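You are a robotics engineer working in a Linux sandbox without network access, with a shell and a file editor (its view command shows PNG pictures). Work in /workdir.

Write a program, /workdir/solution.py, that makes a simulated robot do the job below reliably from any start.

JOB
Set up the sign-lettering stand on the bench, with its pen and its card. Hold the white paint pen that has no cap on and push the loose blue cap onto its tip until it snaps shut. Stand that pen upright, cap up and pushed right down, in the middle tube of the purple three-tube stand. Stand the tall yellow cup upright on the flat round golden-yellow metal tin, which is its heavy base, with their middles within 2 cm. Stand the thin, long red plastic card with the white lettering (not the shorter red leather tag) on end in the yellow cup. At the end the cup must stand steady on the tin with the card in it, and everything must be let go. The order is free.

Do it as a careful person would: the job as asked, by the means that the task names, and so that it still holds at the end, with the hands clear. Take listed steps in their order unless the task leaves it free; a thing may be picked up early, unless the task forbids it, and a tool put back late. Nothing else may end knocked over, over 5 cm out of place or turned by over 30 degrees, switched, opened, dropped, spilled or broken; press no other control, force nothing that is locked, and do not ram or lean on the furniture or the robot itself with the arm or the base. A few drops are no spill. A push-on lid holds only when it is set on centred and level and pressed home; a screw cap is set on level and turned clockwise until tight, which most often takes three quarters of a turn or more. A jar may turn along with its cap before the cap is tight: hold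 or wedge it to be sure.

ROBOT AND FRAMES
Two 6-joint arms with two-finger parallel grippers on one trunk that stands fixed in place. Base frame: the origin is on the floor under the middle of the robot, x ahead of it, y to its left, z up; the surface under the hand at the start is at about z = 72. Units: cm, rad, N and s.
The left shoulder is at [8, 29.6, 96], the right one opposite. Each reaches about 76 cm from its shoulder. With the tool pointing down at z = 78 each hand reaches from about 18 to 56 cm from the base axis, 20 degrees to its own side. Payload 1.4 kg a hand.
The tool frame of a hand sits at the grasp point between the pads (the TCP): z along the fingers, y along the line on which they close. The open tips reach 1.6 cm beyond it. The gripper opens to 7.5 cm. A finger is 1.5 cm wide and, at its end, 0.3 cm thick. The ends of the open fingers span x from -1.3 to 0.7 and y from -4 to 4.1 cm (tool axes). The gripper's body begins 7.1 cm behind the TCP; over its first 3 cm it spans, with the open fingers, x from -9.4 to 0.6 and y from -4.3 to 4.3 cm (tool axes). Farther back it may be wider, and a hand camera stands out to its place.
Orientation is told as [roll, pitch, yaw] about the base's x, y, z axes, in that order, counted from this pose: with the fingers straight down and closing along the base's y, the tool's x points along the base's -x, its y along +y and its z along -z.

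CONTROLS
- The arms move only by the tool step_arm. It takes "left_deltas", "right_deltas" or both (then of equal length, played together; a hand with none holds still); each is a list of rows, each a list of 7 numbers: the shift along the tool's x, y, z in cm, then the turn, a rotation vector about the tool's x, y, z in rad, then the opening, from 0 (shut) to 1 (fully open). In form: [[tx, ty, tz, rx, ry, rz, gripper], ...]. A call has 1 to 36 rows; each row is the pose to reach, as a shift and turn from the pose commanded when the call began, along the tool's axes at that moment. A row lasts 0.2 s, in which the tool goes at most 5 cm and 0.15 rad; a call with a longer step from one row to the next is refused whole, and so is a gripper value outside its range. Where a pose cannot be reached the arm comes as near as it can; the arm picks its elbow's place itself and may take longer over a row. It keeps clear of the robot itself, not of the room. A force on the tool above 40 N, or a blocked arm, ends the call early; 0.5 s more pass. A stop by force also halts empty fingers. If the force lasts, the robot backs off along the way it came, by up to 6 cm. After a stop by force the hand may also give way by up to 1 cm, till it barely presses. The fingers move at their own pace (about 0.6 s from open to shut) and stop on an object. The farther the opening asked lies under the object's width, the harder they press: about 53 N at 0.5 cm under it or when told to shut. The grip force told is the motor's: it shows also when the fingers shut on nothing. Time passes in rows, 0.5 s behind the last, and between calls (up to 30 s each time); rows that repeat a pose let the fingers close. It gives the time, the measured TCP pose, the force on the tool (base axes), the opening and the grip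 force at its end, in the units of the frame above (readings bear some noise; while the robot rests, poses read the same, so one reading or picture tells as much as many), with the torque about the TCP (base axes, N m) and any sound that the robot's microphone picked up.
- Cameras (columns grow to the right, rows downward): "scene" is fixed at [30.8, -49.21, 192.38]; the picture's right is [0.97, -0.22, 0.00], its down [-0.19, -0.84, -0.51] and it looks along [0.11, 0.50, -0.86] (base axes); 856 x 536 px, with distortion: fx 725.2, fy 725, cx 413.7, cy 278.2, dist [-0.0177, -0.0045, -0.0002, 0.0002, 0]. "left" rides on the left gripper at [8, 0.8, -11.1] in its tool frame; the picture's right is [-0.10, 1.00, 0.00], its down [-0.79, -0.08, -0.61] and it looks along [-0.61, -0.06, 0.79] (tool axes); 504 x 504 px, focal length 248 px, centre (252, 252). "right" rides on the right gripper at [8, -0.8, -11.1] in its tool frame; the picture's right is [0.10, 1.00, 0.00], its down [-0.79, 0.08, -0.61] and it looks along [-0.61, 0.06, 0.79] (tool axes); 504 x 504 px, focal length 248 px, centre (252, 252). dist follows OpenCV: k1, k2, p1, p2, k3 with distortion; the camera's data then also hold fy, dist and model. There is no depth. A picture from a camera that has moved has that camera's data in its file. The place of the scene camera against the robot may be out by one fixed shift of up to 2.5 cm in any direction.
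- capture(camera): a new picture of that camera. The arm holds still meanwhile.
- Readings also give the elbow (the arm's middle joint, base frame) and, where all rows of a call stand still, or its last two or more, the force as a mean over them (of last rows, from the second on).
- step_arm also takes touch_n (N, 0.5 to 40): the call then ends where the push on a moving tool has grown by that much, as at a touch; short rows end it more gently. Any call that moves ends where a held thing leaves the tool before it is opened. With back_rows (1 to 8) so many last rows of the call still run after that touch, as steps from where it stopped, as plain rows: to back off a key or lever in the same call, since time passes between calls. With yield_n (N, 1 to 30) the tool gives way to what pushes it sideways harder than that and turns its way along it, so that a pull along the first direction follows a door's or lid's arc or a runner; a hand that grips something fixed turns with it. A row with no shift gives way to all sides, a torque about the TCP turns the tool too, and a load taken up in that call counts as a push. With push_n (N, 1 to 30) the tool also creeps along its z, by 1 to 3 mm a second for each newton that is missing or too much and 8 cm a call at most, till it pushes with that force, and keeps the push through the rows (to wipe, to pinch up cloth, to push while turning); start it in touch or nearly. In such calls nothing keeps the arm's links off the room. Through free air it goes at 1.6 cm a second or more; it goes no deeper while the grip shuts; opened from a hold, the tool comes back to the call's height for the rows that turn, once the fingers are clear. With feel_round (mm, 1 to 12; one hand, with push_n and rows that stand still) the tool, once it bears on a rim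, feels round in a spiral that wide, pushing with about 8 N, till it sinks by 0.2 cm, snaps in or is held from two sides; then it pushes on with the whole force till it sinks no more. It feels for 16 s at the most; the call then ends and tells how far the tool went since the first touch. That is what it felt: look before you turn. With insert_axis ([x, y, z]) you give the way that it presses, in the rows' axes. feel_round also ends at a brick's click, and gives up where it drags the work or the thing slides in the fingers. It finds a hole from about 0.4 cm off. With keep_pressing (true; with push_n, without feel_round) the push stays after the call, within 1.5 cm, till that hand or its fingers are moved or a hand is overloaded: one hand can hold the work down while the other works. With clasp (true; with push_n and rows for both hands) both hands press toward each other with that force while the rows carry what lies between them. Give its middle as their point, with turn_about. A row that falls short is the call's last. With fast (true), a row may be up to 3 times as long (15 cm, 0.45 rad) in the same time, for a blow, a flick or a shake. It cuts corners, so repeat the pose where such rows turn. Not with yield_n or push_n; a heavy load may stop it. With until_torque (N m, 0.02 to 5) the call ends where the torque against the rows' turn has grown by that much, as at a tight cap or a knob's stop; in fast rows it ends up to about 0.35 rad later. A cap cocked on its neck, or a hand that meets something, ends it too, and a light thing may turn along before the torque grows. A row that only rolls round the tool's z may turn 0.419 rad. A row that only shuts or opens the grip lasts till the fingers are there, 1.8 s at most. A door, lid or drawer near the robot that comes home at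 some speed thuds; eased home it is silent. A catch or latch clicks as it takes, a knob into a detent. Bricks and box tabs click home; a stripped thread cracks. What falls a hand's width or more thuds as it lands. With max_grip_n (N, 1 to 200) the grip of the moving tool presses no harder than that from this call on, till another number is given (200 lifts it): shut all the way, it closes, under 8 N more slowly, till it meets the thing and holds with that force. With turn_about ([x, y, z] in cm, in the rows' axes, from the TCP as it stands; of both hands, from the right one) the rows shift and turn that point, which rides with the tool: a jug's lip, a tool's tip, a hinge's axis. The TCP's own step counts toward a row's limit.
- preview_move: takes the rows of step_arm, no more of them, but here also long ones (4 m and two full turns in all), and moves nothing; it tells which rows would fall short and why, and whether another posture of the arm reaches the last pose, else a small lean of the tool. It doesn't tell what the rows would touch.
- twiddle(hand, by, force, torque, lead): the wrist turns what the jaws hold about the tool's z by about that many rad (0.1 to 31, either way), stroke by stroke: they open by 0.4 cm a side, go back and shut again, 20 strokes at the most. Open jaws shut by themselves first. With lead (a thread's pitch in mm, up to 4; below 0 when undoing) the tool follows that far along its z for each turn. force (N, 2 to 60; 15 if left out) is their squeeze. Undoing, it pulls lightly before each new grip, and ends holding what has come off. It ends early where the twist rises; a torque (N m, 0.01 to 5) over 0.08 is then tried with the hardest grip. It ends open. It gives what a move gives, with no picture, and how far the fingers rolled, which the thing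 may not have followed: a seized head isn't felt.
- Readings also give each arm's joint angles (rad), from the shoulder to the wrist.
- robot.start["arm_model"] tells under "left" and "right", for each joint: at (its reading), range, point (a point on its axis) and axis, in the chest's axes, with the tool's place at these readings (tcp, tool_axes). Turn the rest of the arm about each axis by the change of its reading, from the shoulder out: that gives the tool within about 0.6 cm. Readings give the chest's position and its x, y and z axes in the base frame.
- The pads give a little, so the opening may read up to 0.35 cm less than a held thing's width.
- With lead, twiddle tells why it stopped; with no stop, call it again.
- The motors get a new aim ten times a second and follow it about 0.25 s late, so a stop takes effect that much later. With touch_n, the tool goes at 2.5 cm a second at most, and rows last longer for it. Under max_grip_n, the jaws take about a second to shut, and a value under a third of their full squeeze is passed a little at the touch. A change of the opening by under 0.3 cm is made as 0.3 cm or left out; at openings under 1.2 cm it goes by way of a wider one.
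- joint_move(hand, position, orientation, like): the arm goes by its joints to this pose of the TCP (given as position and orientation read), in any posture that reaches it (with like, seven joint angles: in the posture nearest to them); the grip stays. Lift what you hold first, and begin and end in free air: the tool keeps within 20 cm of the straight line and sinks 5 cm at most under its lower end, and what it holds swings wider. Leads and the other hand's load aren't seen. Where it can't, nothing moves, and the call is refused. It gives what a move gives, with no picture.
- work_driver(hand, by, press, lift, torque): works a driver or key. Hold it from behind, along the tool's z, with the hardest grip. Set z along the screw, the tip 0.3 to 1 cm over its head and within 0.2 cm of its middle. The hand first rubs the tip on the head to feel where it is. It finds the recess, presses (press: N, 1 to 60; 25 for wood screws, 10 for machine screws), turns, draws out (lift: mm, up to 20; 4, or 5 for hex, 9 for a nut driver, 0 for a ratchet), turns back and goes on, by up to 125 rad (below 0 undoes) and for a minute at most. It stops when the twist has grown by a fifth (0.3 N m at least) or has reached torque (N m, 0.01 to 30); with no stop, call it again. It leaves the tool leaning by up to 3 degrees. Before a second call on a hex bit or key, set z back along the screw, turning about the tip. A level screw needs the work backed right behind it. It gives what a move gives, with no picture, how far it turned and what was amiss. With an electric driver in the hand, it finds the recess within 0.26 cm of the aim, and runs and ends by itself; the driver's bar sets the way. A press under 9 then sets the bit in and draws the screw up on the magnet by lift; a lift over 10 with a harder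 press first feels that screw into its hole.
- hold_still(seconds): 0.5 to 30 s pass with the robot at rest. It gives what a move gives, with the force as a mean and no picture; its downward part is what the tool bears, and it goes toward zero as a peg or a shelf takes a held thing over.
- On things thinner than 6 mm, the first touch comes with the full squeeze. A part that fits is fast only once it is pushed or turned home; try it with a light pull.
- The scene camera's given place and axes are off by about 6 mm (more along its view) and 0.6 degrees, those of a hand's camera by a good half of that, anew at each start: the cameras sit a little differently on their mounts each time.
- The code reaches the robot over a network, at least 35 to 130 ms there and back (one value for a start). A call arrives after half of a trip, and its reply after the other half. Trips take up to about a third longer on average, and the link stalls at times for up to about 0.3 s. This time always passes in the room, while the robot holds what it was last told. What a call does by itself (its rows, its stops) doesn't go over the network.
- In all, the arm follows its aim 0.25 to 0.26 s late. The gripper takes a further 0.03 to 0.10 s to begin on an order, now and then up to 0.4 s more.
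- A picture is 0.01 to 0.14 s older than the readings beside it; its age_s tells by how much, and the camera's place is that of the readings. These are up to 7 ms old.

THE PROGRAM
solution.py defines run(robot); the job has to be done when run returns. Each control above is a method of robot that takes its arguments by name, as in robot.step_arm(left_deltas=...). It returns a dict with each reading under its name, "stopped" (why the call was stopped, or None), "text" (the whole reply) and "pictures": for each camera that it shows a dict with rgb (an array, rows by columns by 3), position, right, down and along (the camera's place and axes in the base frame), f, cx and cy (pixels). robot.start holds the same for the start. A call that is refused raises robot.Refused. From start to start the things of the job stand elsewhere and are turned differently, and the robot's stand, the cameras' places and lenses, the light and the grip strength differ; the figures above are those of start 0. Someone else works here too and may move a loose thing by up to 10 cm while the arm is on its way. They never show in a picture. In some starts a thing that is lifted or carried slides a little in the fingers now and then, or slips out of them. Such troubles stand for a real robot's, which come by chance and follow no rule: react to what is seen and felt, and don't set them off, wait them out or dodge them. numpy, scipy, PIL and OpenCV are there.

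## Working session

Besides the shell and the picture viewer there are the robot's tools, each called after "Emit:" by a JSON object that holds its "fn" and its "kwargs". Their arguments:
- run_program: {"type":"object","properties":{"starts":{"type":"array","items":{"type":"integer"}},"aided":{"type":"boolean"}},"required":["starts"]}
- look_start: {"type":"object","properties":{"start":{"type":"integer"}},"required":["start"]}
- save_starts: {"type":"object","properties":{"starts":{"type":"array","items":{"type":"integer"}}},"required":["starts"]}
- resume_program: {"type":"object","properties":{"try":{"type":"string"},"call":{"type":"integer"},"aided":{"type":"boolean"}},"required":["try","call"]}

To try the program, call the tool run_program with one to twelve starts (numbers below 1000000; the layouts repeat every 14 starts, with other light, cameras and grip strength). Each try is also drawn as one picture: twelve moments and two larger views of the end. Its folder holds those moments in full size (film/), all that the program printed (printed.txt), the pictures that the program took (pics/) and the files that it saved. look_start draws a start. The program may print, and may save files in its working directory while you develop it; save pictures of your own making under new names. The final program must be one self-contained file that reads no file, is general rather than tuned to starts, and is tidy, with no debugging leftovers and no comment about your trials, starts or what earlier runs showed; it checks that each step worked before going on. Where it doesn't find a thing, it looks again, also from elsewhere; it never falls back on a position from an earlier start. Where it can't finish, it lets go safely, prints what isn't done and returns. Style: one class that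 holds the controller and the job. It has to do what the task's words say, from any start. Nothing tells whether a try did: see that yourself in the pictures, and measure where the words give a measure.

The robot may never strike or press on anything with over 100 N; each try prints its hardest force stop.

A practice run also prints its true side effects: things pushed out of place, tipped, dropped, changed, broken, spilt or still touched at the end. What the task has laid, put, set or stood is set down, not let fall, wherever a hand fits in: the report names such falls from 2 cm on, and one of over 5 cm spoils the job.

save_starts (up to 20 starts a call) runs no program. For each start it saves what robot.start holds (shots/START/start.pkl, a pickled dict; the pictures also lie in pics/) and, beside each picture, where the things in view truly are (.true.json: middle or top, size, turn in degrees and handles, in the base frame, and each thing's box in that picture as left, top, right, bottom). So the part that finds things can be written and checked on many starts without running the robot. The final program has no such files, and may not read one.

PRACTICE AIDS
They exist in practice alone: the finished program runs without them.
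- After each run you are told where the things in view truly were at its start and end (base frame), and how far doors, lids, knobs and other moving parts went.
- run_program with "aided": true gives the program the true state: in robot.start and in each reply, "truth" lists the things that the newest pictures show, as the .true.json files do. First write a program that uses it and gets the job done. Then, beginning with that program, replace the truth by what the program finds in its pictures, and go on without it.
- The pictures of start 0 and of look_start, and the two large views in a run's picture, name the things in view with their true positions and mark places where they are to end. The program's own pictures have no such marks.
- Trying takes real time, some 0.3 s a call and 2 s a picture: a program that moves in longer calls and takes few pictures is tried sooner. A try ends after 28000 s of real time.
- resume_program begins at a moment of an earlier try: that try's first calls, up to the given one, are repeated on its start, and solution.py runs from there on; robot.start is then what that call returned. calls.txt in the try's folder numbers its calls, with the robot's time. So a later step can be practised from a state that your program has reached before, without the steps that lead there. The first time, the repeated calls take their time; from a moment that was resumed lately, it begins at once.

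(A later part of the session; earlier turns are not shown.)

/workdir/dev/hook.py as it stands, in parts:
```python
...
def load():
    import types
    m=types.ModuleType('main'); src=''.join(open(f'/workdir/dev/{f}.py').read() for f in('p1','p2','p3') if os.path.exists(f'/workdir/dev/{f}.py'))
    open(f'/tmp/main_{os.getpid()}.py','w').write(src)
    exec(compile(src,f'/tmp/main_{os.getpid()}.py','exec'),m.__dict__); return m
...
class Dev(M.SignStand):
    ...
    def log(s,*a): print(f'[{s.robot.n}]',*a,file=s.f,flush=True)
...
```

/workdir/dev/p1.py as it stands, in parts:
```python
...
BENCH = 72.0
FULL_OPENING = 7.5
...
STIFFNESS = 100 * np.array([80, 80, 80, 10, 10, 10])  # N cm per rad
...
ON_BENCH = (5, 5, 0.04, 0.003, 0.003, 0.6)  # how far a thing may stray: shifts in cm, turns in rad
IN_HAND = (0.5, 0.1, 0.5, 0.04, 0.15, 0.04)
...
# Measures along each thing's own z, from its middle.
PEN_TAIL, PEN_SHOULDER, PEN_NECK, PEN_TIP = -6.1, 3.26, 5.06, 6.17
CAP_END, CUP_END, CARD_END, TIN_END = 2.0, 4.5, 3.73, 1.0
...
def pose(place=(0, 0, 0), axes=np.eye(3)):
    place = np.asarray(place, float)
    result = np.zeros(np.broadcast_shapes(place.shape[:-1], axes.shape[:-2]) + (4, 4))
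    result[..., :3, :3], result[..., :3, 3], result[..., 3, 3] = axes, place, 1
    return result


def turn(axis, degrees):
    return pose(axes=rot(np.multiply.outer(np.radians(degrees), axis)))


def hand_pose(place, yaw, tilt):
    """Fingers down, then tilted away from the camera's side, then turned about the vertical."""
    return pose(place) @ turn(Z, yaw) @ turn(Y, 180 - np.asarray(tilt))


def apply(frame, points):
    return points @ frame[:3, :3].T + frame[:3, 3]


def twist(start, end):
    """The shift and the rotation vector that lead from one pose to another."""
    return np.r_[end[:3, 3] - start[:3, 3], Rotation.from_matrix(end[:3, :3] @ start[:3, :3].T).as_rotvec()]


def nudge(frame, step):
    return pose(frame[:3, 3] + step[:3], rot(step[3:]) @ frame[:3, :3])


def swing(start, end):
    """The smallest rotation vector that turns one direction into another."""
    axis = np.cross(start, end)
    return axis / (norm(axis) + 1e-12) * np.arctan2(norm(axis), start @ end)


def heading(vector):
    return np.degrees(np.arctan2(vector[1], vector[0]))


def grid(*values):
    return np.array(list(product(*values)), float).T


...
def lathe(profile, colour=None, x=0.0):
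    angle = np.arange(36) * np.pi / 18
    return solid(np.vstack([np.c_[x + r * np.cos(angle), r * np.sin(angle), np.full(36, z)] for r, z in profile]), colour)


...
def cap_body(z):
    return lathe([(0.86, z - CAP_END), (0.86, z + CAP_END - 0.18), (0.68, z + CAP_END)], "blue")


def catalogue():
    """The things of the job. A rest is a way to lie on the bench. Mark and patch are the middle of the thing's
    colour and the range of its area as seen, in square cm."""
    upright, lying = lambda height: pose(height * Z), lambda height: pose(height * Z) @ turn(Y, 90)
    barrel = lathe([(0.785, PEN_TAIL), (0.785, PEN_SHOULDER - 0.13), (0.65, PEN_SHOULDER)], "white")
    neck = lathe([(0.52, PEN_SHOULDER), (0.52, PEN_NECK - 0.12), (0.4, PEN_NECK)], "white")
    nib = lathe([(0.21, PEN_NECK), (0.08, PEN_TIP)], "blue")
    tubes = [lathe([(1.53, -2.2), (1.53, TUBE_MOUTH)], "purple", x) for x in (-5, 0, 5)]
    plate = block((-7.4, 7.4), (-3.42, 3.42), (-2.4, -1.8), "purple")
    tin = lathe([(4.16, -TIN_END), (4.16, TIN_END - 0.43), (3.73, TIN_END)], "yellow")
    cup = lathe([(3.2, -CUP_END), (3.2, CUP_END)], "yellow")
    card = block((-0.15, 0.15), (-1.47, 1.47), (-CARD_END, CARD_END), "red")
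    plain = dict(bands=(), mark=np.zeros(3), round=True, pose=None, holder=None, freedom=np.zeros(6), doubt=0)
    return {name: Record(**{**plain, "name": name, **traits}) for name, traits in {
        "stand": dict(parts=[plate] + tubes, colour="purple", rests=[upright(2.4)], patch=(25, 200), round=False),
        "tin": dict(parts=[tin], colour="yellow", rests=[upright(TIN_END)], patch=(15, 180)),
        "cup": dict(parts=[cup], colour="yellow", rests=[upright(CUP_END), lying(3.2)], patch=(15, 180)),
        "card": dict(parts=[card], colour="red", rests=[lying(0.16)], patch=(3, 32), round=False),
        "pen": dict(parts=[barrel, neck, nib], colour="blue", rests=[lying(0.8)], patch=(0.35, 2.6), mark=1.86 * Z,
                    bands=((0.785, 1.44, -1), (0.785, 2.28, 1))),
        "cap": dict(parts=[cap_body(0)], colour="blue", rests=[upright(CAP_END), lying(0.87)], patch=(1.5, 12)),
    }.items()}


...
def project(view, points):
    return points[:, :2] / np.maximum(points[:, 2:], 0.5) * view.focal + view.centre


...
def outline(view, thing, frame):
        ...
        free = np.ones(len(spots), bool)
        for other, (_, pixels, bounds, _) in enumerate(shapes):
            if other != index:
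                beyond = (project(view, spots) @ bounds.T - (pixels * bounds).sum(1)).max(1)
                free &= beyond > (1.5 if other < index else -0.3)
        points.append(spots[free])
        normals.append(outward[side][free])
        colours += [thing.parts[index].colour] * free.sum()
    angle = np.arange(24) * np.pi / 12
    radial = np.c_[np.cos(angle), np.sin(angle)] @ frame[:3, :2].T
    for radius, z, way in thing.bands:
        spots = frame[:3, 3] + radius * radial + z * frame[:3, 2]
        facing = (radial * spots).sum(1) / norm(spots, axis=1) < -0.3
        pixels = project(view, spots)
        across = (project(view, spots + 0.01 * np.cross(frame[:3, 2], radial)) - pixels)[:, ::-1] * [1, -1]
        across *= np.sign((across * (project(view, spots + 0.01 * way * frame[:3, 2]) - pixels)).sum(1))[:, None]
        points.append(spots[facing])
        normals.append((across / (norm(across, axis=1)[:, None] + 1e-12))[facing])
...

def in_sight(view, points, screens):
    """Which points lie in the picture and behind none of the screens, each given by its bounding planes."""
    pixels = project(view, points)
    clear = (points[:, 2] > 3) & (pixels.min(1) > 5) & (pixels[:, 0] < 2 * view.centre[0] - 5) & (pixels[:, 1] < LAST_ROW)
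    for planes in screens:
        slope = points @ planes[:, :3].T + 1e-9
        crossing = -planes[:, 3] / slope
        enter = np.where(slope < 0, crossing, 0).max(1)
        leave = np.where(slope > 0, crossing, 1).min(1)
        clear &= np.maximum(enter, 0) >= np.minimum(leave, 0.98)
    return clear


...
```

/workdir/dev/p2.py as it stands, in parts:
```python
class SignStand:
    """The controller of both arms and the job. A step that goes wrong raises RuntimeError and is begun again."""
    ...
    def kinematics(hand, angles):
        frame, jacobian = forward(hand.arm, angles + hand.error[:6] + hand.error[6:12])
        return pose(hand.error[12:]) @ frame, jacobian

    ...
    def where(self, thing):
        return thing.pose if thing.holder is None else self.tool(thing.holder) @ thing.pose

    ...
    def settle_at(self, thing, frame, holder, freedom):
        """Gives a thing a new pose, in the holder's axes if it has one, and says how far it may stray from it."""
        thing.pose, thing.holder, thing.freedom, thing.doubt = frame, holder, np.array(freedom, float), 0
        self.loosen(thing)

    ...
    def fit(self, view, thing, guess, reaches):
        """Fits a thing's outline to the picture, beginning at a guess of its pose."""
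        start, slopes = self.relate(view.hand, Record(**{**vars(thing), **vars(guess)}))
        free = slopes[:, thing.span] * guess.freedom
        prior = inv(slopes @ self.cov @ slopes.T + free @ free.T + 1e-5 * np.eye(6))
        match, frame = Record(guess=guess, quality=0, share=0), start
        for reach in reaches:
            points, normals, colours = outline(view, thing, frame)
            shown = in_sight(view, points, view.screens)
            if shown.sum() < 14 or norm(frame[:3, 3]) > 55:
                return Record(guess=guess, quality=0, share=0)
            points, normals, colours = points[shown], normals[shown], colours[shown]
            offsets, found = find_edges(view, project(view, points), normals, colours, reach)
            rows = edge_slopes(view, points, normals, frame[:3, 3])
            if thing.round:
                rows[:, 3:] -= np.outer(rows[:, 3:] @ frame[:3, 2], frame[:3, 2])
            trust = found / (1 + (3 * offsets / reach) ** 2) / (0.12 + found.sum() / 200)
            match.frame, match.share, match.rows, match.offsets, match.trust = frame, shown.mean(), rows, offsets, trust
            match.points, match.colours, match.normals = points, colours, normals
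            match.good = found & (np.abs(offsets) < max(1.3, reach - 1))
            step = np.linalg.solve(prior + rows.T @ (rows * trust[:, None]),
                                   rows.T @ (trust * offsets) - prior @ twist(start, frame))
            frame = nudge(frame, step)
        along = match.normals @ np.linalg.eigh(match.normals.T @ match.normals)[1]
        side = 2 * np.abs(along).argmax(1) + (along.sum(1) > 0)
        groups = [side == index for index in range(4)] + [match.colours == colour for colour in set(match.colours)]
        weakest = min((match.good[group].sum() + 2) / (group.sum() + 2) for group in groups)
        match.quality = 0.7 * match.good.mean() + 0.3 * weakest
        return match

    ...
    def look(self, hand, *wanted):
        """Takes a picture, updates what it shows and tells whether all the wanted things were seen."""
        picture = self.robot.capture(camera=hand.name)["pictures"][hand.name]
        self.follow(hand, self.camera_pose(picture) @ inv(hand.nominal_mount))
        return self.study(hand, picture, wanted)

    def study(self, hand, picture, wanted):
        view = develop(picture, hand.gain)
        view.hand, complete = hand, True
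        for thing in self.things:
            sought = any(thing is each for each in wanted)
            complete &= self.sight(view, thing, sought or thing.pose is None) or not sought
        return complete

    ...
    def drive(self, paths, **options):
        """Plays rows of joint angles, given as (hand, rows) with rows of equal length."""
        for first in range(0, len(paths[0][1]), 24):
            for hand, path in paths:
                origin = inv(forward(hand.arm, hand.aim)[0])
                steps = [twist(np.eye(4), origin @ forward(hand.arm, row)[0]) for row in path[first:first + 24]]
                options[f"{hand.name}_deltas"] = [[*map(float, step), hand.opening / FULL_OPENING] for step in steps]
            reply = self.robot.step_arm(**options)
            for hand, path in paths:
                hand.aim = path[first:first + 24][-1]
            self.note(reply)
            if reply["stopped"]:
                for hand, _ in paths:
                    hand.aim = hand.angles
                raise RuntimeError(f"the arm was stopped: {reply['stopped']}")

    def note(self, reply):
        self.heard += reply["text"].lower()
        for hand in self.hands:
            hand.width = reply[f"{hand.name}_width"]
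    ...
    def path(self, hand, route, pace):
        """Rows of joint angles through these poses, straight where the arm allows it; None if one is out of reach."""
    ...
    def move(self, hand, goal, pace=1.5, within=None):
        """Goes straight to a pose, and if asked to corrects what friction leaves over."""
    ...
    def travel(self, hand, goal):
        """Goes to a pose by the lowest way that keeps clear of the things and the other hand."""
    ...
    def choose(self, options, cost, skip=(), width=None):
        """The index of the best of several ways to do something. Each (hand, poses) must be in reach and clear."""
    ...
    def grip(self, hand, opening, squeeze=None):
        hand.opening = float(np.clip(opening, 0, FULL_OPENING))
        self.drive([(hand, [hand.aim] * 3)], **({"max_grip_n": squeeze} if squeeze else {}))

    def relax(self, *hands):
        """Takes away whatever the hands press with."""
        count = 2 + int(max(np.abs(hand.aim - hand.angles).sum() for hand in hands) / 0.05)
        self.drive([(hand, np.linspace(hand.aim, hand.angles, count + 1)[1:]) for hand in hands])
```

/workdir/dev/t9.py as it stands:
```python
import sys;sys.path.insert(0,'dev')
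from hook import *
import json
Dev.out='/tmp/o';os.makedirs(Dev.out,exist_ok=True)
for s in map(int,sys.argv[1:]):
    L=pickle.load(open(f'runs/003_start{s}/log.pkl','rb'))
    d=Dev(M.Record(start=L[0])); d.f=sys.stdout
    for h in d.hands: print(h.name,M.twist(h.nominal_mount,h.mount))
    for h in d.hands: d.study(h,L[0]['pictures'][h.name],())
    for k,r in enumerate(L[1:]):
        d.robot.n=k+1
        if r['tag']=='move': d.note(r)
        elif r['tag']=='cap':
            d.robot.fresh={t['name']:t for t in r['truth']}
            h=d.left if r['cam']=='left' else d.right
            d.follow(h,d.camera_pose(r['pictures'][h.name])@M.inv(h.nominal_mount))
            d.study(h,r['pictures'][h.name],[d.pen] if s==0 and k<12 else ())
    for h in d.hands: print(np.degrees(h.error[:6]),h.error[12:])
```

View /workdir/view/a.png

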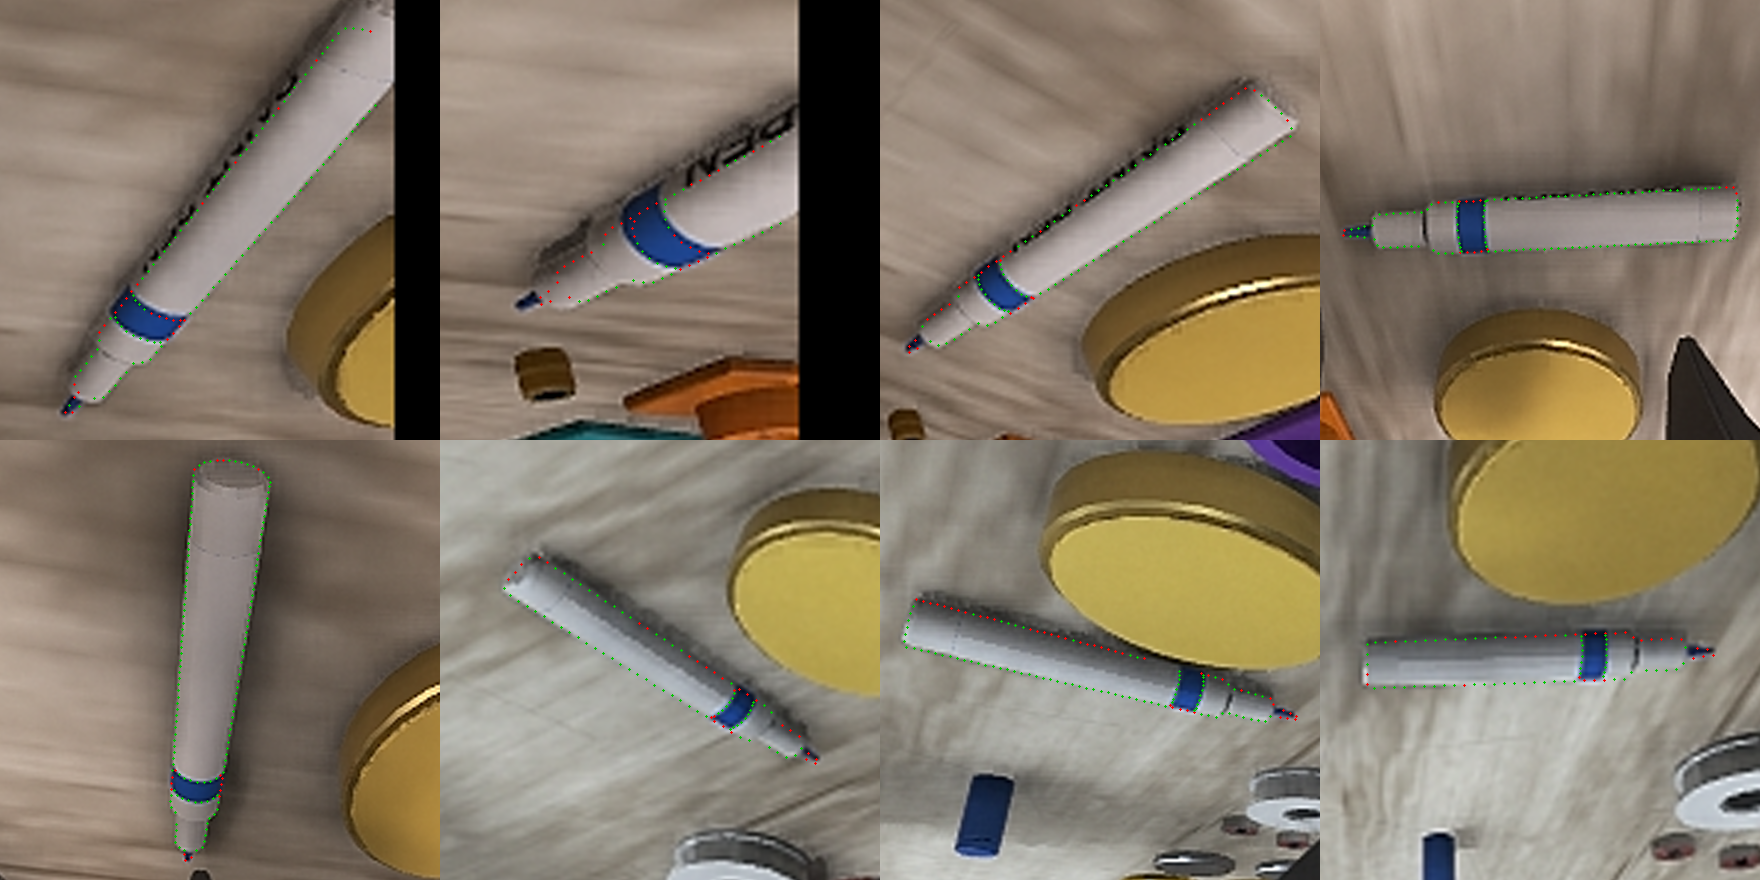

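```bash
cd /workdir; python3 - <<'E'
s=open('dev/p1.py').read()
a=s.index("    angle = np.arange(24) * np.pi / 12\n"); b=s.index("def in_sight")
s=s[:a]+'''    points, normals, colours = np.vstack(points), np.vstack(normals), np.array(colours)
    if not thing.band:
        return points, normals, colours
    axis, (low, high) = frame[:3, 2], PEN_BAND
    height = (points - frame[:3, 3]) @ axis
    colours = np.where((low < height) & (height < high), "blue", colours)
    angle = np.arange(48) * np.pi / 12
    radial, way = np.c_[np.cos(angle), np.sin(angle)] @ frame[:3, :2].T, np.repeat([-1, 1], 24)[:, None]
    spots = frame[:3, 3] + PEN_RADIUS * radial + np.where(way < 0, low, high) * axis
    facing, pixels = (radial * spots).sum(1) / norm(spots, axis=1) < -0.3, project(view, spots)
    across = (project(view, spots + 0.01 * np.cross(axis, radial)) - pixels)[:, ::-1] * [1, -1]
    across *= np.sign((across * (project(view, spots + 0.01 * way * axis) - pixels)).sum(1))[:, None]
    across /= norm(across, axis=1)[:, None] + 1e-12
    return np.vstack([points, spots[facing]]), np.vstack([normals, across[facing]]), np.r_[colours, ["blue"] * facing.sum()]


'''+s[b:]
s=s.replace("PEN_TAIL, PEN_SHOULDER, PEN_NECK, PEN_TIP = -6.1, 3.26, 5.06, 6.17","PEN_TAIL, PEN_BAND, PEN_SHOULDER, PEN_NECK, PEN_TIP = -6.12, (1.44, 2.28), 3.26, 5.06, 6.17\nPEN_RADIUS, CAP_RADIUS, CUP_RADIUS = 0.79, 0.86, 3.2")
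s=s.replace("lathe([(0.785, PEN_TAIL), (0.785, PEN_SHOULDER - 0.13)","lathe([(PEN_RADIUS, PEN_TAIL), (PEN_RADIUS, PEN_SHOULDER - 0.13)")
s=s.replace("[(0.86, z - CAP_END), (0.86, z + CAP_END - 0.18)","[(CAP_RADIUS, z - CAP_END), (CAP_RADIUS, z + CAP_END - 0.18)")
s=s.replace("[(3.2, -CUP_END), (3.2, CUP_END)]","[(CUP_RADIUS, -CUP_END), (CUP_RADIUS, CUP_END)]")
s=s.replace("bands=(), ","band=False, ").replace("bands=((0.785, 1.44, -1), (0.785, 2.28, 1))","band=True")
open('dev/p1.py','w').write(s)
s=open('dev/p2.py').read()
s=s.replace("trust = found / (1","trust = found * np.where(colours == \"white\", 0.35, 1) / (1")
s=s.replace("match.quality = 0.7 * match.good.mean() + 0.3 * weakest","match.quality = 0.7 * match.good.mean() + 0.3 * weakest + 0.15 * (match.colours == \"white\").mean()")
s=s.replace('''            if reply["stopped"]:
                for hand, _ in paths:
                    hand.aim = hand.angles
                raise''','''            if reply["stopped"]:
                for hand, _ in paths:
                    hand.aim = hand.angles
            for hand in self.hands:
                if hand.load is not None and hand.width < hand.held_width - 0.4:
                    self.lose(hand)
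            if reply["stopped"]:
                raise''')
open('dev/p2.py','w').write(s)
E
cat > dev/p3.py <<'E'

    # ---------------------------------------------------------------- handling things

    def make_way(self, hand, place):
        """Takes the other hand aside if it is near the place where this one is to work."""
        other = self.other(hand)
        tool = self.tool(other)
        if other.side * (tool[1, 3] - place[1]) > 22:
            return
        if other.load is None:
            self.park(other, place[1] + 26 * other.side)
        else:
            self.travel(other, pose([min(0, 46 - tool[0, 3]), place[1] + 24 * other.side - tool[1, 3], max(0, BENCH + 6 - tool[2, 3])]) @ tool)

    def park(self, hand, y=0.0):
        self.travel(hand, hand_pose([33, hand.side * max(26, hand.side * y), BENCH + 24], 0, 15))

    def inspect(self, hand, place, distance):
        """Brings a hand's camera over a place, if it can."""
        yaw, tilt = grid(range(-120, 121, 15), (0, 15, 30, 45))
        frames = hand_pose(place, yaw, tilt) @ pose([-1.5, 0, -distance])
        best = self.choose([(hand, frames)], np.abs(tilt - 20) / 20)
        if best is not None:
            self.make_way(hand, frames[best, :3, 3])
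            self.travel(hand, frames[best])
        return best is not None

    def find(self, thing):
        """Looks for a thing where it was last known, and then all over the bench."""
        places = list(grid((46, 56, 36), (-16, 16, 0, -32, 32), [BENCH]).T)
        if thing.pose is not None:
            last = np.r_[thing.pose[:2, 3], BENCH]
            places = [last] + sorted(places, key=lambda place: norm(place - last))
        for place in places:
            hand = min(self.hands, key=lambda hand: 30 * (hand.load is not None) - hand.side * place[1])
            if self.inspect(hand, place, 16) and self.look(hand, thing):
                return
            thing.doubt += 1
        raise RuntimeError(f"the {thing.name} is not to be found")

    def upright(self, thing):
        return self.where(thing)[2, 2] > 0.9

    def grips(self, thing):
        """Poses of the tool for picking a thing up, what speaks against each, and the width between the fingers."""
        if self.upright(thing):
            depth, width = (CUP_END - 1.7, 2 * CUP_RADIUS) if thing is self.cup else (CAP_END - 0.7, 2 * CAP_RADIUS)
            yaw, tilt = grid(range(-120, 121, 10), range(10, 46, 4))
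            return hand_pose(apply(thing.pose, depth * Z), yaw, tilt) @ pose(0.3 * X), ((tilt - 29) / 8) ** 2, width
        way, tilt = grid((1, -1), range(-10, 46, 5))
        along, width, cost = {
            "card": (-2.0 * way, 2.95, ((tilt - 15) / 20) ** 2),
            "pen": (-0.6 + 0 * way, 2 * PEN_RADIUS, ((tilt - 25) / 12) ** 2 + 20 * (way < 0)),
            "cap": (-1.3 + 0 * way, 2 * CAP_RADIUS, ((tilt - 25) / 12) ** 2 + 20 * (way < 0)),
        }[thing.name]
        places = apply(thing.pose, np.outer(along, Z))
        places[:, 2] = BENCH + 0.55 * np.abs(np.sin(np.radians(tilt)))
        return hand_pose(places, heading(thing.pose[:3, 2]) + 90 - 90 * way, tilt) @ pose([-0.11, 0, -1.63]), cost, width

    def plan_grip(self, hand, thing):
        """The best grip as a pose in the thing's axes, and the width there; None if there is none."""
        frames, cost, width = self.grips(thing)
        best = self.choose([(hand, frames), (hand, frames @ pose(-5 * Z))], cost, [thing], min(width + 2, FULL_OPENING))
        return None if best is None else (inv(thing.pose) @ frames[best], width)

    def close_in(self, hand, thing, grasp, distances):
        """Goes toward a grip in steps, looking before each and after the last. False if the thing has gone elsewhere."""
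        goal = self.where(thing) @ grasp
        for distance in (*distances, None):
            if not self.look(hand, thing):
                return False
            change, goal = twist(goal, self.where(thing) @ grasp), self.where(thing) @ grasp
            if norm(change[:3]) > (0.7 if distance is None else 2.5) or norm(change[3:]) > 0.2:
                return False
            if distance is not None:
                self.move(hand, goal @ pose(-distance * Z), within=0.15)
        return True

    def take(self, hand, thing):
        for _ in range(4):
            if thing.pose is None or thing.doubt:
                self.find(thing)
            plan = self.plan_grip(hand, thing)
            if plan is None:
                raise RuntimeError(f"the {hand.name} hand can't grip the {thing.name}")
            grasp, width = plan
            self.make_way(hand, thing.pose[:3, 3])
            self.grip(hand, width + 2)
            self.travel(hand, thing.pose @ grasp @ pose(-7 * Z))
            if self.close_in(hand, thing, grasp, (3.5, 0.7)):
                sink = 0 if self.upright(thing) else 0.2
                self.move(hand, pose(-sink * Z) @ thing.pose @ grasp, pace=0.4)
                if self.grasp(hand, thing, width):
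                    self.move(hand, pose(1.5 * Z) @ self.tool(hand), pace=0.8)
                    self.check_load(hand)
                    return
            self.move(hand, self.tool(hand) @ pose(-4 * Z))
            thing.doubt = 0 if self.look(hand, thing) else 1
        raise RuntimeError(f"the {thing.name} couldn't be picked up")

    def grasp(self, hand, thing, width):
        """Shuts the fingers on a thing, which centres it between them. They open again if the width is wrong."""
        opening = hand.opening
        self.grip(hand, 0, {"cup": 20, "card": 15}.get(thing.name, 200))
        if not width - 0.4 < hand.width < width + 0.25:
            self.grip(hand, opening)
            return False
        frame = inv(self.tool(hand)) @ self.where(thing)
        if thing.round:
            straighten = swing(frame[:3, 2], frame[:3, 2] * [1, 0, 1])
        else:
            across = frame[:3, np.abs(frame[1, :2]).argmax()]
            straighten = swing(across, Y * np.sign(across[1]))
        self.settle_at(thing, nudge(frame, np.r_[0, -frame[1, 3], 0, straighten]), hand, IN_HAND)
        hand.load, hand.held_width = thing, hand.width
        return True

    def check_load(self, hand):
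        """Sees how the load lies in the hand. Fingers that stand as wide as before still hold it."""
        if not self.look(hand, hand.load) and hand.held_width < 0.6:
            self.lose(hand)

    def lose(self, hand):
        thing, hand.load = hand.load, None
        if thing.holder is hand:
            self.settle_at(thing, pose([*self.where(thing)[:2, 3], BENCH]) @ thing.rests[-1], None, ON_BENCH)
            thing.doubt = 1
        raise RuntimeError(f"the {thing.name} has slipped out of the {hand.name} hand")

    def release(self, hand, room=1.6):
        """Opens the fingers by so much and draws them off the load."""
        hand.load = None
        self.grip(hand, hand.width + room)
        self.move(hand, self.tool(hand) @ pose(-4 * Z), pace=0.8)

    def put(self, hand, support, rim, seat, foot, tolerance, sink=0.3):
        """Stands the load upright in the middle of a support. Rim and seat are heights on the support, foot is
        the load's lower end; it is brought over the rim to within the tolerance, and then down to the seat."""
        thing = hand.load

        def above(height, yaw):
            standing = turn(Z, yaw) @ turn(X, 180 * (foot > 0)) @ pose(-foot * Z)
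            return pose(support.pose[:3, 3] + height * Z) @ standing @ inv(thing.pose)

        for _ in range(3):
            if support.doubt:
                self.find(support)
            yaws = np.arange(0, 360, 8)
            best = self.choose([(hand, above(height, yaws)) for height in (seat, rim + 2)], np.zeros(len(yaws)), [support])
            if best is None:
                raise RuntimeError(f"the {thing.name} can't be brought to the {support.name}")
            yaw, place = yaws[best], support.pose[:3, 3]
            self.make_way(hand, place)
            self.travel(hand, above(rim + 2, yaw))
            support.doubt = 0 if self.look(hand, support, thing) or self.look(hand, support) else 1
            if not support.doubt and norm(support.pose[:3, 3] - place) < 1.5:
                break
        else:
            raise RuntimeError(f"the {support.name} isn't where it should be")
        for _ in range(5):
            self.move(hand, above(rim + 0.6, yaw), pace=0.8, within=0.6 * tolerance)
            self.look(hand, support, thing)
            if norm((apply(self.where(thing), foot * Z) - support.pose[:3, 3])[:2]) < tolerance:
                break
        if rim > seat:
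            self.move(hand, above(rim - 1.2, yaw), pace=0.3)
            if apply(self.where(thing), foot * Z)[2] > support.pose[2, 3] + rim - 0.6:
                self.move(hand, above(rim + 2, yaw), pace=0.8)
                raise RuntimeError(f"the {thing.name} has caught on the rim of the {support.name}")
        self.move(hand, above(seat - sink, yaw), pace=0.5)
        self.relax(hand)
        standing = above(seat, yaw) @ thing.pose
        self.settle_at(thing, standing, None, (1, 1, 0.1, 0.01, 0.01, 0) if rim == seat else (0.5, 0.5, 0.3, 0.15, 0.15, 0.3))
        self.release(hand)

    def meet(self, giver, end, takes):
        """Holds the giver's load out with this end (+1 or -1) toward the other hand, and brings that one near.
        Of the other hand's poses in the load's axes, the one that was chosen is returned."""
        thing, taker = giver.load, self.other(giver)
        crossed = np.abs((thing.pose @ takes)[:, 1, 1])
        y, z, yaw, rise, roll, index = grid((-10, 0), (14, 19, 25), range(0, 360, 20), (-20, 0, 20, 40), range(0, 360, 20),
                                            np.flatnonzero(crossed < crossed.min() + 0.15))
        index = index.astype(int)
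        offers = (pose(np.c_[46 + 0 * y, y, BENCH + z]) @ turn(Z, yaw) @ turn(Y, 90 * end - end * rise) @ turn(Z, roll)
                  @ pose(-thing.pose[:3, 3] @ thing.pose[:3, 2] * -Z - 4 * end * Z))
        gives, waits = offers @ inv(thing.pose), offers @ pose(7 * end * Z) @ takes[index]
        best = self.choose([(giver, gives), (taker, offers @ takes[index]), (taker, waits)], z / 10 + 3 * crossed[index])
        if best is None:
            raise RuntimeError("the hands can't meet")
        self.make_way(giver, gives[best, :3, 3])
        self.travel(giver, gives[best])
        self.check_load(giver)
        self.travel(taker, self.where(thing) @ pose(7 * end * Z) @ takes[index[best]])
        return takes[index[best]]

    # ---------------------------------------------------------------- the job

    def cap_pose(self, mouth, roll):
        """The left tool's pose that has the cap's mouth at this height on the pen's axis."""
        return self.where(self.pen) @ pose((mouth + CAP_END) * Z) @ roll @ inv(self.cap.pose)

    def cap_offset(self):
        """The middle of the cap's mouth in the pen's axes."""
        return apply(inv(self.where(self.pen)) @ self.where(self.cap), -CAP_END * Z)

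    def cap_pen(self):
        if self.left.load is not self.cap:
            if self.plan_grip(self.left, self.cap) is None:
                self.take(self.right, self.cap)
                self.put(self.right, self.tin, TIN_END, TIN_END, -CAP_END, 1.0)
            self.take(self.left, self.cap)
        if self.right.load is not self.pen:
            self.take(self.right, self.pen)
        seated = pose((PEN_SHOULDER + CAP_END) * Z)
        chosen = self.meet(self.right, 1, seated @ turn(Z, np.arange(0, 360, 10)) @ inv(self.cap.pose))
        roll = pose(axes=(chosen @ self.cap.pose)[:3, :3])
        for mouth, tolerance in ((PEN_TIP + 2, 0.5), (PEN_TIP + 0.4, 0.15), (PEN_NECK + 0.5, 0.1)):
            for _ in range(4):
                seen = self.look(self.left, self.pen, self.cap)
                self.look(self.right, self.pen, self.cap)
                self.log("offset", self.cap_offset(), seen)
                if norm(self.cap_offset()[:2]) < tolerance and abs(self.cap_offset()[2] - mouth) < 0.4:
                    break
                self.move(self.left, self.cap_pose(mouth, roll), pace=0.8, within=0.7 * tolerance)
        for mouth in (PEN_NECK - 0.6, PEN_SHOULDER + 0.3, PEN_SHOULDER - 0.3):
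            self.move(self.left, self.cap_pose(mouth, roll), pace=0.3)
            self.log("offset by readings", self.cap_offset())
            self.look(self.left, self.pen, self.cap)
            self.look(self.right, self.pen, self.cap)
            self.log("offset", self.cap_offset())
        base = [hand.aim for hand in self.hands]
        axis, point = self.where(self.pen)[:3, 2], self.where(self.cap)[:3, 3]
        strains = []
        for hand in self.hands:
            tool, jacobian = self.kinematics(hand, hand.angles)
            strains.append(-hand.side * np.r_[axis, np.cross(point - tool[:3, 3], axis)] @ jacobian / STIFFNESS)
        self.heard = ""
        for force in (3, 6, 9, 12, 15, 18, 21, 24, 27, 30):
            self.drive([(hand, np.linspace(hand.aim, start + force * strain, 4)[[1, 2, 3, 3]]) for hand, start, strain in zip(self.hands, base, strains)])
            self.log("force", force, self.cap_offset(), [self.robot.last[h.name + "_wrist_force"] for h in self.hands], [np.degrees(h.angles - b) for h, b in zip(self.hands, base)])
            if force % 6 == 0:
                self.look(self.left, self.pen, self.cap)
                self.log("offset", self.cap_offset())
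            if "click" in self.heard or "snap" in self.heard:
                break
        self.relax(*self.hands)
        self.look(self.left, self.pen, self.cap)
        self.look(self.right, self.pen, self.cap)
        self.log("offset", self.cap_offset())

    def survey(self):
        for hand in self.hands:
            self.study(hand, self.robot.start["pictures"][hand.name], ())
        for hand, y in ((self.left, 26), (self.right, -24), (self.right, -6), (self.left, 12)):
            if self.inspect(hand, [49, y, BENCH], 17):
                self.look(hand)
        for thing in self.things:
            if thing.pose is None:
                self.find(thing)

    def run(self):
        self.survey()
        self.cap_pen()
        self.release(self.right)
        self.look(self.left, self.cap)


def run(robot):
    SignStand(robot).run()
E
cat > solution.py <<'E'
import sys
sys.path.insert(0,'/workdir/dev')
import hook
def run(robot):
    hook.Dev(robot).run()
E
python3 dev/t9.py 9 | cut -c1-260 | grep -o "pen[?]* q[0-9.]*" | tr '\n' ' '
```

```text
pen q0.91 pen q0.97 pen? q0.58 pen? q0.70 pen q1.01 pen q0.98 pen q0.96 pen q0.98 pen q0.95 pen q0.83 pen q0.83 pen q0.78 pen q0.75 pen q0.85 pen? q0.69 pen q0.73 pen q0.88 pen q0.75 pen q0.73 pen q0.75 pen? q0.71 pen? q0.67 pen? q0.69 
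```

Emit:
{"fn": "run_program", "kwargs": {"starts": [1], "aided": true}}

```text
start 1: the program crashed; ended at 178 s after 138 calls; force stops 0; side effects: paint pen blue is still touched; paint pen blue/cap is still touched; picture: runs/005_start1/film.png
truly, at the start (base frame, cm): paint pen middle [50.1, -9.9, 72.8], turned 91.0 degrees; paint pen stand middle well top [54.0, 10.0, 72.8], turned 0.0 degrees; pen cup middle [50.1, 33.3, 76.5], turned -119.0 degrees; wax tin middle [46.6, -2.0, 73.0], turned -165.0 degrees; colour swatch middle [51.8, 23.4, 72.2], turned -94.0 degrees; pen tub top [50.1, 33.3, 72.4], turned -119.0 degrees; wheeled stand middle [10.5, 299.0, 33.7], turned 0.0 degrees; paint pen cap middle [48.0, -28.0, 74.0], turned 0.0 degrees; badge front middle [61.2, -48.5, 72.3], turned -88.0 degrees; paint pen stand middle [54.0, 10.0, 74.4], turned 0.0 degrees; badge back middle [61.2, -40.0, 72.3], turned -88.0 degrees; leather key tag middle [63.0, -58.0, 72.2], turned -88.0 degrees; ball bearing middle [60.5, -28.5, 72.3], turned -92.0 degrees; printed vase middle [65.1, 27.1, 76.5], turned 20.0 degrees; badge front middle [68.0, -47.0, 72.3], turned -95.0 degrees; game turret middle [54.0, 50.0, 74.8], turned -95.0 degrees
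truly, at the end (base frame, cm): paint pen middle [43.8, -3.8, 81.7], turned 108.0 degrees; paint pen stand middle well top [54.0, 10.0, 72.8], turned 0.0 degrees; pen cup middle [50.1, 33.3, 76.5], turned -119.0 degrees; wax tin middle [46.6, -2.0, 73.0], turned -165.0 degrees; colour swatch middle [51.8, 23.4, 72.2], turned -94.0 degrees; pen tub top [50.1, 33.3, 72.4], turned -119.0 degrees; wheeled stand middle [10.5, 299.0, 33.7], turned 0.0 degrees; paint pen cap middle [47.5, 0.7, 86.6], turned 27.0 degrees; paint pen stand middle [54.0, 10.0, 74.4], turned 0.0 degrees; printed mount middle [61.0, 1.5, 72.9], turned -88.0 degrees; brass insert middle [60.5, -5.5, 72.6], turned -92.0 degrees; brass insert middle [64.0, -7.5, 72.6], turned -88.0 degrees; printed mount middle [67.0, 2.0, 72.9], turned -95.0 degrees; paint pot cap middle [67.5, 12.5, 77.2], turned -92.0 degrees; idler wheel middle [61.2, -20.0, 72.9], turned -88.0 degrees; brass insert middle [67.5, -6.0, 72.6], turned -95.0 degrees
truly, parts that move: bench scale tare button slides from 0 (shut) to 3 (open) mm: -0 at the start, -0 to -0 on the way, -0 at the end; insert press power switch turns from 0 (shut) to 24 (open) degrees: -0 at the start, -0 to -0 on the way, -0 at the end
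Traceback (most recent call last):
  File "solution.py", line 5, in run
    hook.Dev(robot).run()
    ~~~~~~~~~~~~~~~~~~~^^
  File "/tmp/main_1819.py", line 990, in run
    self.cap_pen()
    ~~~~~~~~~~~~^^
  File "/workdir/dev/hook.py", line 60, in f
    try: r=getattr(M.SignStand,name)(s,*a,**k)
           ~~~~~~~~~~~~~~~~~~~~~~~~~^^^^^^^^^^
  File "/tmp/main_1819.py", line 966, in cap_pen
    self.drive([(hand, np.linspace(hand.aim, start + force * strain, 4)[[1, 2, 3, 3]]) for hand, start, strain in zip(self.hands, base, strains)])
    ~~~~~~~~~~^^^^^^^^^^^^^^^^^^^^^^^^^^^^^^^^^^^^^^^^^^^^^^^^^^^^^^^^^^^^^^^^^^^^^^^^^^^^^^^^^^^^^^^^^^^^^^^^^^^^^^^^^^^^^^^^^^^^^^^^^^^^^^^^^^^^
  File "/tmp/main_1819.py", line 609, in drive
    raise RuntimeError(f"the arm was stopped: {reply['stopped']}")
RuntimeError: the arm was stopped: stopped in row 4 (right hand): the arm was blocked; the commanded pose is now the measured one
```

```bash
cd /workdir; cut -c1-230 runs/005_start1/log.txt | tail -n +8 | sed 's/stand[?]* q[^|]*| //; s/tin[?]* q[^|]*| //; s/cup[?]* q[^|]*| //; s/card[?]* q[^|]*| //'
```

```text
[6] look r [] True 0.1s pen q0.91 s1.0 m4[ 0.32 -0.07 -0.01]
[7] travel right [ 33. -26.  96.] err [0.11 0.02 0.05] [ 0.2 -0.4 -0.2] F[3.0, 1.3, 1.2]
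[8] travel left [46.4 13.5 88.8] err [-0.04 -0.01  0.08] [-0.2 -0.2  0.4] F[-1.3, 0.7, 0.4]
[9] look l [] True 0.1s pen q0.89 s0.9 m8[ 0.37 -0.1 -0.01] | cap q1.00 s1.0 m1[ 0.42 -0.32 0. ]
[10] travel right [ 43.4 -16.7  87.8] err [-0.24 -0.06 -0.13] [ 0.   0.4 -0.1] F[-3.7, -1.2, -0.2]
[11] look r ['stand'] False 0.1s pen q0.89 s1.0 m1[ 0.34 -0.11 -0.02] | cap q1.00 s1.0 m2[ 0.38 -0.27 0. ]
[12] travel left [43.4 16.7 87.8] err [-0.11 -0.01 -0.12] [ 0.   0.3 -0.1] F[3.9, -1.5, -0.8]
[13] look l ['stand'] False 0.1s pen q0.91 s1.0 m1[ 0.36 -0.11 -0.01]
[14] travel right [ 33. -26.  96.] err [ 0.   -0.1   0.06] [-0.1 -0.4 -0.3] F[3.1, 1.0, 0.9]
[15] travel left [43.7  1.3 87.8] err [0.02 0.08 0.07] [ 0.1 -0.2  0.3] F[-7.7, 6.5, -1.2]
[16] look l ['stand'] False 0.1s pen q0.84 s1.0 m1[ 0.33 -0.1 -0.01] | cap q1.00 s1.0 m1[ 0.36 -0.26 0. ]
[17] travel right [ 43.3 -32.   87.8] err [-0.29 -0.04 -0.09] [0.1 0.1 0.1] F[-4.3, 1.1, 0.1]
[18] look r ['stand'] False 0.1s pen q0.79 s1.0 m4[ 0.35 -0.09 -0.01] | cap q1.00 s1.0 m2[ 0.39 -0.25 0. ]
[19] travel left [43.3 32.  87.8] err [-0.07 -0.05 -0.1 ] [-0.2  0.1 -0.2] F[1.4, -0.9, -0.2]
[20] look l ['stand'] False 0.1s card q1.00 s1.0 m1[ 0.16 0.23 -0.04]
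[21] travel right [ 53.4 -16.7  87.8] err [-0.1  -0.13  0.09] [-0.1  0.  -0.2] F[-5.9, -1.6, -0.9]
[22] look r ['stand'] True 0.1s pen q0.96 s1.0 m0[ 0.33 -0.09 -0. ]
[22] find stand 
[23] grip right 3.7199999999999998 w 3.7 f 0.1
[24] travel right [ 44.6 -28.2  81.2] err [0.11 0.05 0.16] [ 0.1 -0.2  0. ] F[0.7, 0.6, 2.6]
[25] look r ['cap'] True 0.1s pen q0.75 s0.8 m12[ 0.32 -0.11 -0.01] | cap q1.00 s1.0 m3[ 0.35 -0.24 0. ]
[30] move right [ 46.3 -28.3  78.2] err [-0.04 -0.04 -0.07] [-0.   0.3 -0.1] F[0.4, 0.8, -2.5]
[31] look r ['cap'] True 0.1s pen? q0.62 s0.6 m-1 | cap q1.00 s1.0 m1[ 0.33 -0.23 0. ]
[32] move right [ 47.7 -28.2  75.8] err [ 0.07  0.04 -0.01] [-0.1 -0.1  0. ] F[-1.8, -0.9, 0.7]
[33] look r ['cap'] True 0.1s pen? q0.50 s0.4 m-1 | cap q0.97 s1.0 m1[ 0.33 -0.23 0. ]
[34] move right [ 48.1 -28.2  75.2] err [-0.2   0.01 -0.06] [-0.1  0.2  0.5] F[-3.3, -0.7, 1.8]
[35] grip right 0 200 w 1.59 f 58.9
[36] move right [ 48.  -28.2  76.5] err [-0.03  0.06 -0.24] [-0.1  0.1  0.2] F[-0.3, -0.7, -2.4]
[37] look r ['cap'] True 0.1s pen? q0.50 s0.4 m-1 | cap q0.79 s0.6 m20[ 0.59 -0.02 -0.44]
[37] take right cap 
[39] travel right [46.8 -2.6 79.6] err [-0.02  0.08  0.18] [-0.  -0.1  0.2] F[-0.4, 0.3, 1.2]
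[40] look r ['tin', 'cap'] True 0.1s pen q0.86 s1.0 m2[ 0.31 -0.1 -0.01] | ca
[41] move right [47.  -2.3 78.1] err [0.05 0.09 0.19] [ 0.3 -0.2  0.3] F[-4.7, -4.4, 0.0]
[42] look r ['tin', 'cap'] True 0.1s pen q0.95 s1.0 m2[ 0.3 -0.08 -0.01] | ca
[43] move right [47.  -2.3 77.2] err [-0.    0.14  0.03] [ 0.  -0.4  0.3] F[-3.5, -2.8, 1.8]
[45] grip right 3.1900000000000004 w 3.2 f 0.0
[46] move right [46.4 -2.9 81.2] err [-0.11 -0.03 -0.53] [-0.2  0.4 -0. ] F[4.4, 3.1, -1.0]
[46] release right 
[46] put right tin 1.0 1.0 -2.0 1.0 
[47] travel right [ 33.  -28.1  96. ] err [ 0.   -0.04 -0.05] [-0.3  0.1  0.1] F[0.7, 0.8, 0.2]
[48] grip left 3.7199999999999998 w 3.7 f 0.1
[49] travel left [43.9  0.3 83.2] err [-0.05  0.13  0.04] [-0.  -0.1  0.1] F[-3.8, 3.7, 0.8]
[50] look l ['cap'] True 0.1s pen q0.86 s0.9 m0[ 0.38 -0.07 -0.01] | cap q0.95 s0.8 m0[ 0.3 -0.  0.03]
[52] move left [44.9 -0.9 80.2] err [-0.08 -0.05  0.  ] [-0.1  0.1 -0.2] F[-2.7, 3.0, 0.7]
[53] look l ['cap'] True 0.1s pen q0.82 s0.7 m0[ 0.38 -0.07 -0.01] | cap q0.92 s0.8 m0[ 0.3 -0.01 0.02]
[54] move left [45.9 -1.8 77.8] err [-0.09  0.09  0.05] [-0.1  0.2  0.2] F[-4.0, 3.2, 1.0]
[55] look l ['cap'] True 0.1s pen? q0.56 s0.4 m-1 | cap q1.00 s0.8 m1[ 0.29 -0.01 0.01]
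[56] move left [46.2 -2.  77.2] err [-0.09  0.18  0.1 ] [-0.2 -0.1  0. ] F[-3.1, 1.6, 0.9]
[57] grip left 0 200 w 1.61 f 59.4
[58] move left [46.3 -2.  78.8] err [-0.09  0.12 -0.36] [0.1 0.1 0.1] F[0.5, -1.4, -2.5]
[59] look l ['cap'] True 0.1s pen? q0.66 s0.5 m-1 | cap q0.76 s0.6 m0[0.18 0.1 0.09]
[59] take left cap 
[60] travel left [46.  14.  78.3] err [-0.03  0.12  0.08] [-0.3  0.   0.3] F[-3.2, 0.5, 0.8]
[61] grip right 3.58 w 3.6 f 0.1
[62] travel right [ 46.3 -10.   80.1] err [-0.06 -0.02  0.08] [ 0.  -0.3  0. ] F[0.1, -1.4, 2.0]
[63] look r ['pen'] True 0.1s pen q0.97 s1.0 m1[ 0.36 -0.08 -0.01]
[69] move right [ 47.8 -10.   76.9] err [ 0.06 -0.06  0.04] [ 0.1 -0.1 -0.1] F[0.7, 1.5, -0.8]
[70] look r ['pen'] True 0.1s pen q0.99 s1.0 m1[ 0.36 -0.07 -0.01]
[72] move right [ 49.  -10.   74.4] err [-0.01 -0.02 -0.02] [-0.1 -0.1 -0.1] F[-6.3, -2.5, 1.3]
[73] look r ['pen'] True 0.1s pen q0.92 s1.0 m1[ 0.35 -0.07 -0.01]
[74] move right [ 49.3 -10.   73.6] err [-0.15 -0.07  0.27] [-0.1 -0.2  0.1] F[-6.3, -2.6, 3.1]
[75] grip right 0 200 w 1.45 f 58.7
[76] move right [ 49.1 -10.   75.3] err [-0.08 -0.06 -0.4 ] [-0.1  0.3 -0. ] F[1.5, 0.5, -2.2]
[77] look r ['pen'] True 0.1s pen q1.09 s0.8 m0[ 0.33 -0.02 -0.04]
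[77] take right pen 
[78] travel left [46.  20.8 78.4] err [-0.08  0.09 -0.2 ] [-0.2  0.1  0.4] F[2.9, -0.9, -1.0]
[79] travel right [44.2 -3.2 84.2] err [-0.14 -0.11 -0.34] [-0.5  0.8 -0.1] F[5.4, 1.4, -3.5]
[80] look r ['pen'] False 0.3s pen? q0.59 s0.7 m-1 | cap q0.92 s0.5 m2[ 0.27 0.13 -0.03]
[81] travel left [50.1  7.  92.1] err [-0.01  0.01  0.06] [ 0.4 -0.1  0.2] F[-3.7, 0.7, -0.7]
[81] meet right 1 . 
[82] look l ['pen', 'cap'] False 0.3s pen? q0.62 s0.8 m-1 | cap q0.84 s0.6 m4[ 0.37 -0.09 -0.07]
[83] look r ['pen', 'cap'] False 0.3s pen? q0.58 s0.7 m-1
[83] offset [ 0.   -0.11 10.43] False
[84] move left [49.3  5.7 90.8] err [-0.09 -0.04 -0.1 ] [-0.2 -0.  -0. ] F[-0.7, 1.4, 0.7]
[85] look l ['pen', 'cap'] False 0.2s pen? q0.71 s0.8 m-1 | cap q0.83 s0.6 m2[ 0.39 -0.11 0.04]
[86] look r ['pen', 'cap'] False 0.3s pen? q0.58 s0.7 m-1
[86] offset [0.05 0.1  8.11] False
[87] look l ['pen', 'cap'] False 0.2s pen? q0.68 s0.8 m-1 | cap q0.83 s0.6 m1[0.37 0.01 0.05]
[88] look r ['pen', 'cap'] False 0.3s pen? q0.60 s0.7 m-1
[88] offset [0.04 0.11 8.12] False
[90] move left [48.7  4.6 89.8] err [-0.07 -0.   -0.03] [0.  0.2 0. ] F[-3.8, 1.0, -0.3]
[91] look l ['pen', 'cap'] False 0.2s pen? q0.61 s0.7 m-1 | cap q0.77 s0.6 m0[ 0.27 -0.05 -0.03]
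[92] look r ['pen', 'cap'] False 0.3s pen? q0.57 s0.7 m-1
[92] offset [0.06 0.12 6.56] False
[93] look l ['pen', 'cap'] False 0.3s pen? q0.59 s0.7 m-1 | cap q0.77 s0.6 m0[ 0.27 -0.04 -0.02]
[94] look r ['pen', 'cap'] False 0.3s pen? q0.57 s0.7 m-1
[94] offset [0.06 0.12 6.56] False
[101] move left [48.3  3.9 89.2] err [-0.19  0.01 -0.11] [-0.   0.4 -0.1] F[-4.3, 1.2, -0.3]
[102] look l ['pen', 'cap'] False 0.2s pen? q0.57 s0.6 m-1 | cap q0.80 s0.6 m0[0.34 0.04 0.06]
[103] look r ['pen', 'cap'] False 0.3s pen? q0.54 s0.7 m-1
[103] offset [0.08 0.22 5.42] False
[110] move left [48.3  3.9 89.2] err [-0.13  0.03 -0.18] [ 0.1  0.4 -0. ] F[1.9, -0.3, 0.4]
[111] look l ['pen', 'cap'] False 0.2s pen? q0.61 s0.6 m-1 | cap q0.84 s0.6 m1[0.36 0.04 0.01]
[112] look r ['pen', 'cap'] False 0.3s pen? q0.56 s0.7 m-1
[112] offset [0.15 0.21 5.39] False
[119] move left [48.3  3.9 89.2] err [-0.05 -0.02  0.08] [ 0.1  0.2 -0.1] F[4.9, -0.1, -1.3]
[120] look l ['pen', 'cap'] False 0.3s pen? q0.57 s0.6 m-1 | cap q0.84 s0.6 m1[0.35 0.01 0.07]
[121] look r ['pen', 'cap'] False 0.3s pen? q0.57 s0.7 m-1
[121] offset [-0.03  0.1   5.57] False
[124] move left [48.3  3.9 89.2] err [-0.03  0.02  0.  ] [-0.1  0.  -0. ] F[-1.0, -0.2, -1.9]
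[125] move left [47.8  3.2 88.6] err [0.31 0.26 0.06] [-0.3 -0.1  0.2] F[5.9, -0.4, 0.4]
[125] offset by readings [ 0.05 -0.04  5.04]
[126] look l ['pen', 'cap'] False 0.2s pen? q0.57 s0.6 m-1 | cap q0.84 s0.6 m0[ 0.3  0.01 -0.01]
[127] look r ['pen', 'cap'] False 0.3s pen? q0.54 s0.7 m-1
[127] offset [0.15 0.05 5.27]
[128] move left [47.5  2.4 87.7] err [0.73 0.57 0.39] [ 0.2 -1.4  0.9] F[-0.2, 3.5, 2.7]
[128] offset by readings [ 0.1  -0.28  4.98]
[129] look l ['pen', 'cap'] False 0.2s pen? q0.57 s0.6 m-1 | cap q0.79 s0.6 m1[ 0.3 -0.03 -0.04]
[130] look r ['pen', 'cap'] False 0.3s pen? q0.54 s0.7 m-1
[130] offset [ 0.14 -0.09  5.24]
[131] move left [47.3  1.5 86.8] err [1.11 0.8  0.79] [ 0.  -1.9  1.4] F[-1.8, 4.1, 3.3]
[131] offset by readings [-0.03 -0.5   5.1 ]
[132] look l ['pen', 'cap'] False 0.3s pen? q0.56 s0.7 m-1 | cap q0.79 s0.6 m1[ 0.25 -0.01 -0.01]
[133] look r ['pen', 'cap'] False 0.3s pen? q0.65 s0.9 m-1
[133] offset [ 0.01 -0.37  5.23]
[134] force 3 [-0.05 -0.5   4.87] [[-0.1, 5.5, 3.9], [-2.3, -3.5, -4.1]] [array([-1.21, -1.18,  0.02, -0.75,  0.58, -0.05]), array([-0.41,  0.58,  0.52,  2.88,  1.39,  0.02])]
[135] force 6 [-0.05 -0.52  4.59] [[-3.6, 7.6, 6.4], [-3.9, -6.6, -3.7]] [array([-1.04, -0.92, -0.25, -0.29,  0.5 ,  0.03]), array([-0.35,  0.55,  0.65,  2.57,  1.3 , -0.19])]
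[136] look l ['pen', 'cap'] False 0.3s pen? q0.57 s0.7 m-1 | cap q0.75 s0.4 m1[ 0.28 -0.13 -0.15]
[136] offset [ 0.13 -0.6   4.75]
[137] force 9 [ 0.07 -0.6   4.51] [[1.3, 9.0, 7.4], [-5.8, -8.4, -5.9]] [array([-0.9 , -0.91, -0.23, -0.35,  0.41, -0.08]), array([-0.36,  0.58,  0.67,  2.25,  1.12, -0.15])]
[138]   reply stopped in row 4 (right hand): the arm was blocked; the commanded pose is now the measured one ['stops so far: 1', 'stopped in row 4 (right hand): the arm was blocked; the commanded pose is now the measured one']
[138] FAIL cap_pen the arm was stopped: stopped in row 4 (right hand): the arm was blocked; the commanded pose is now the measured one
```

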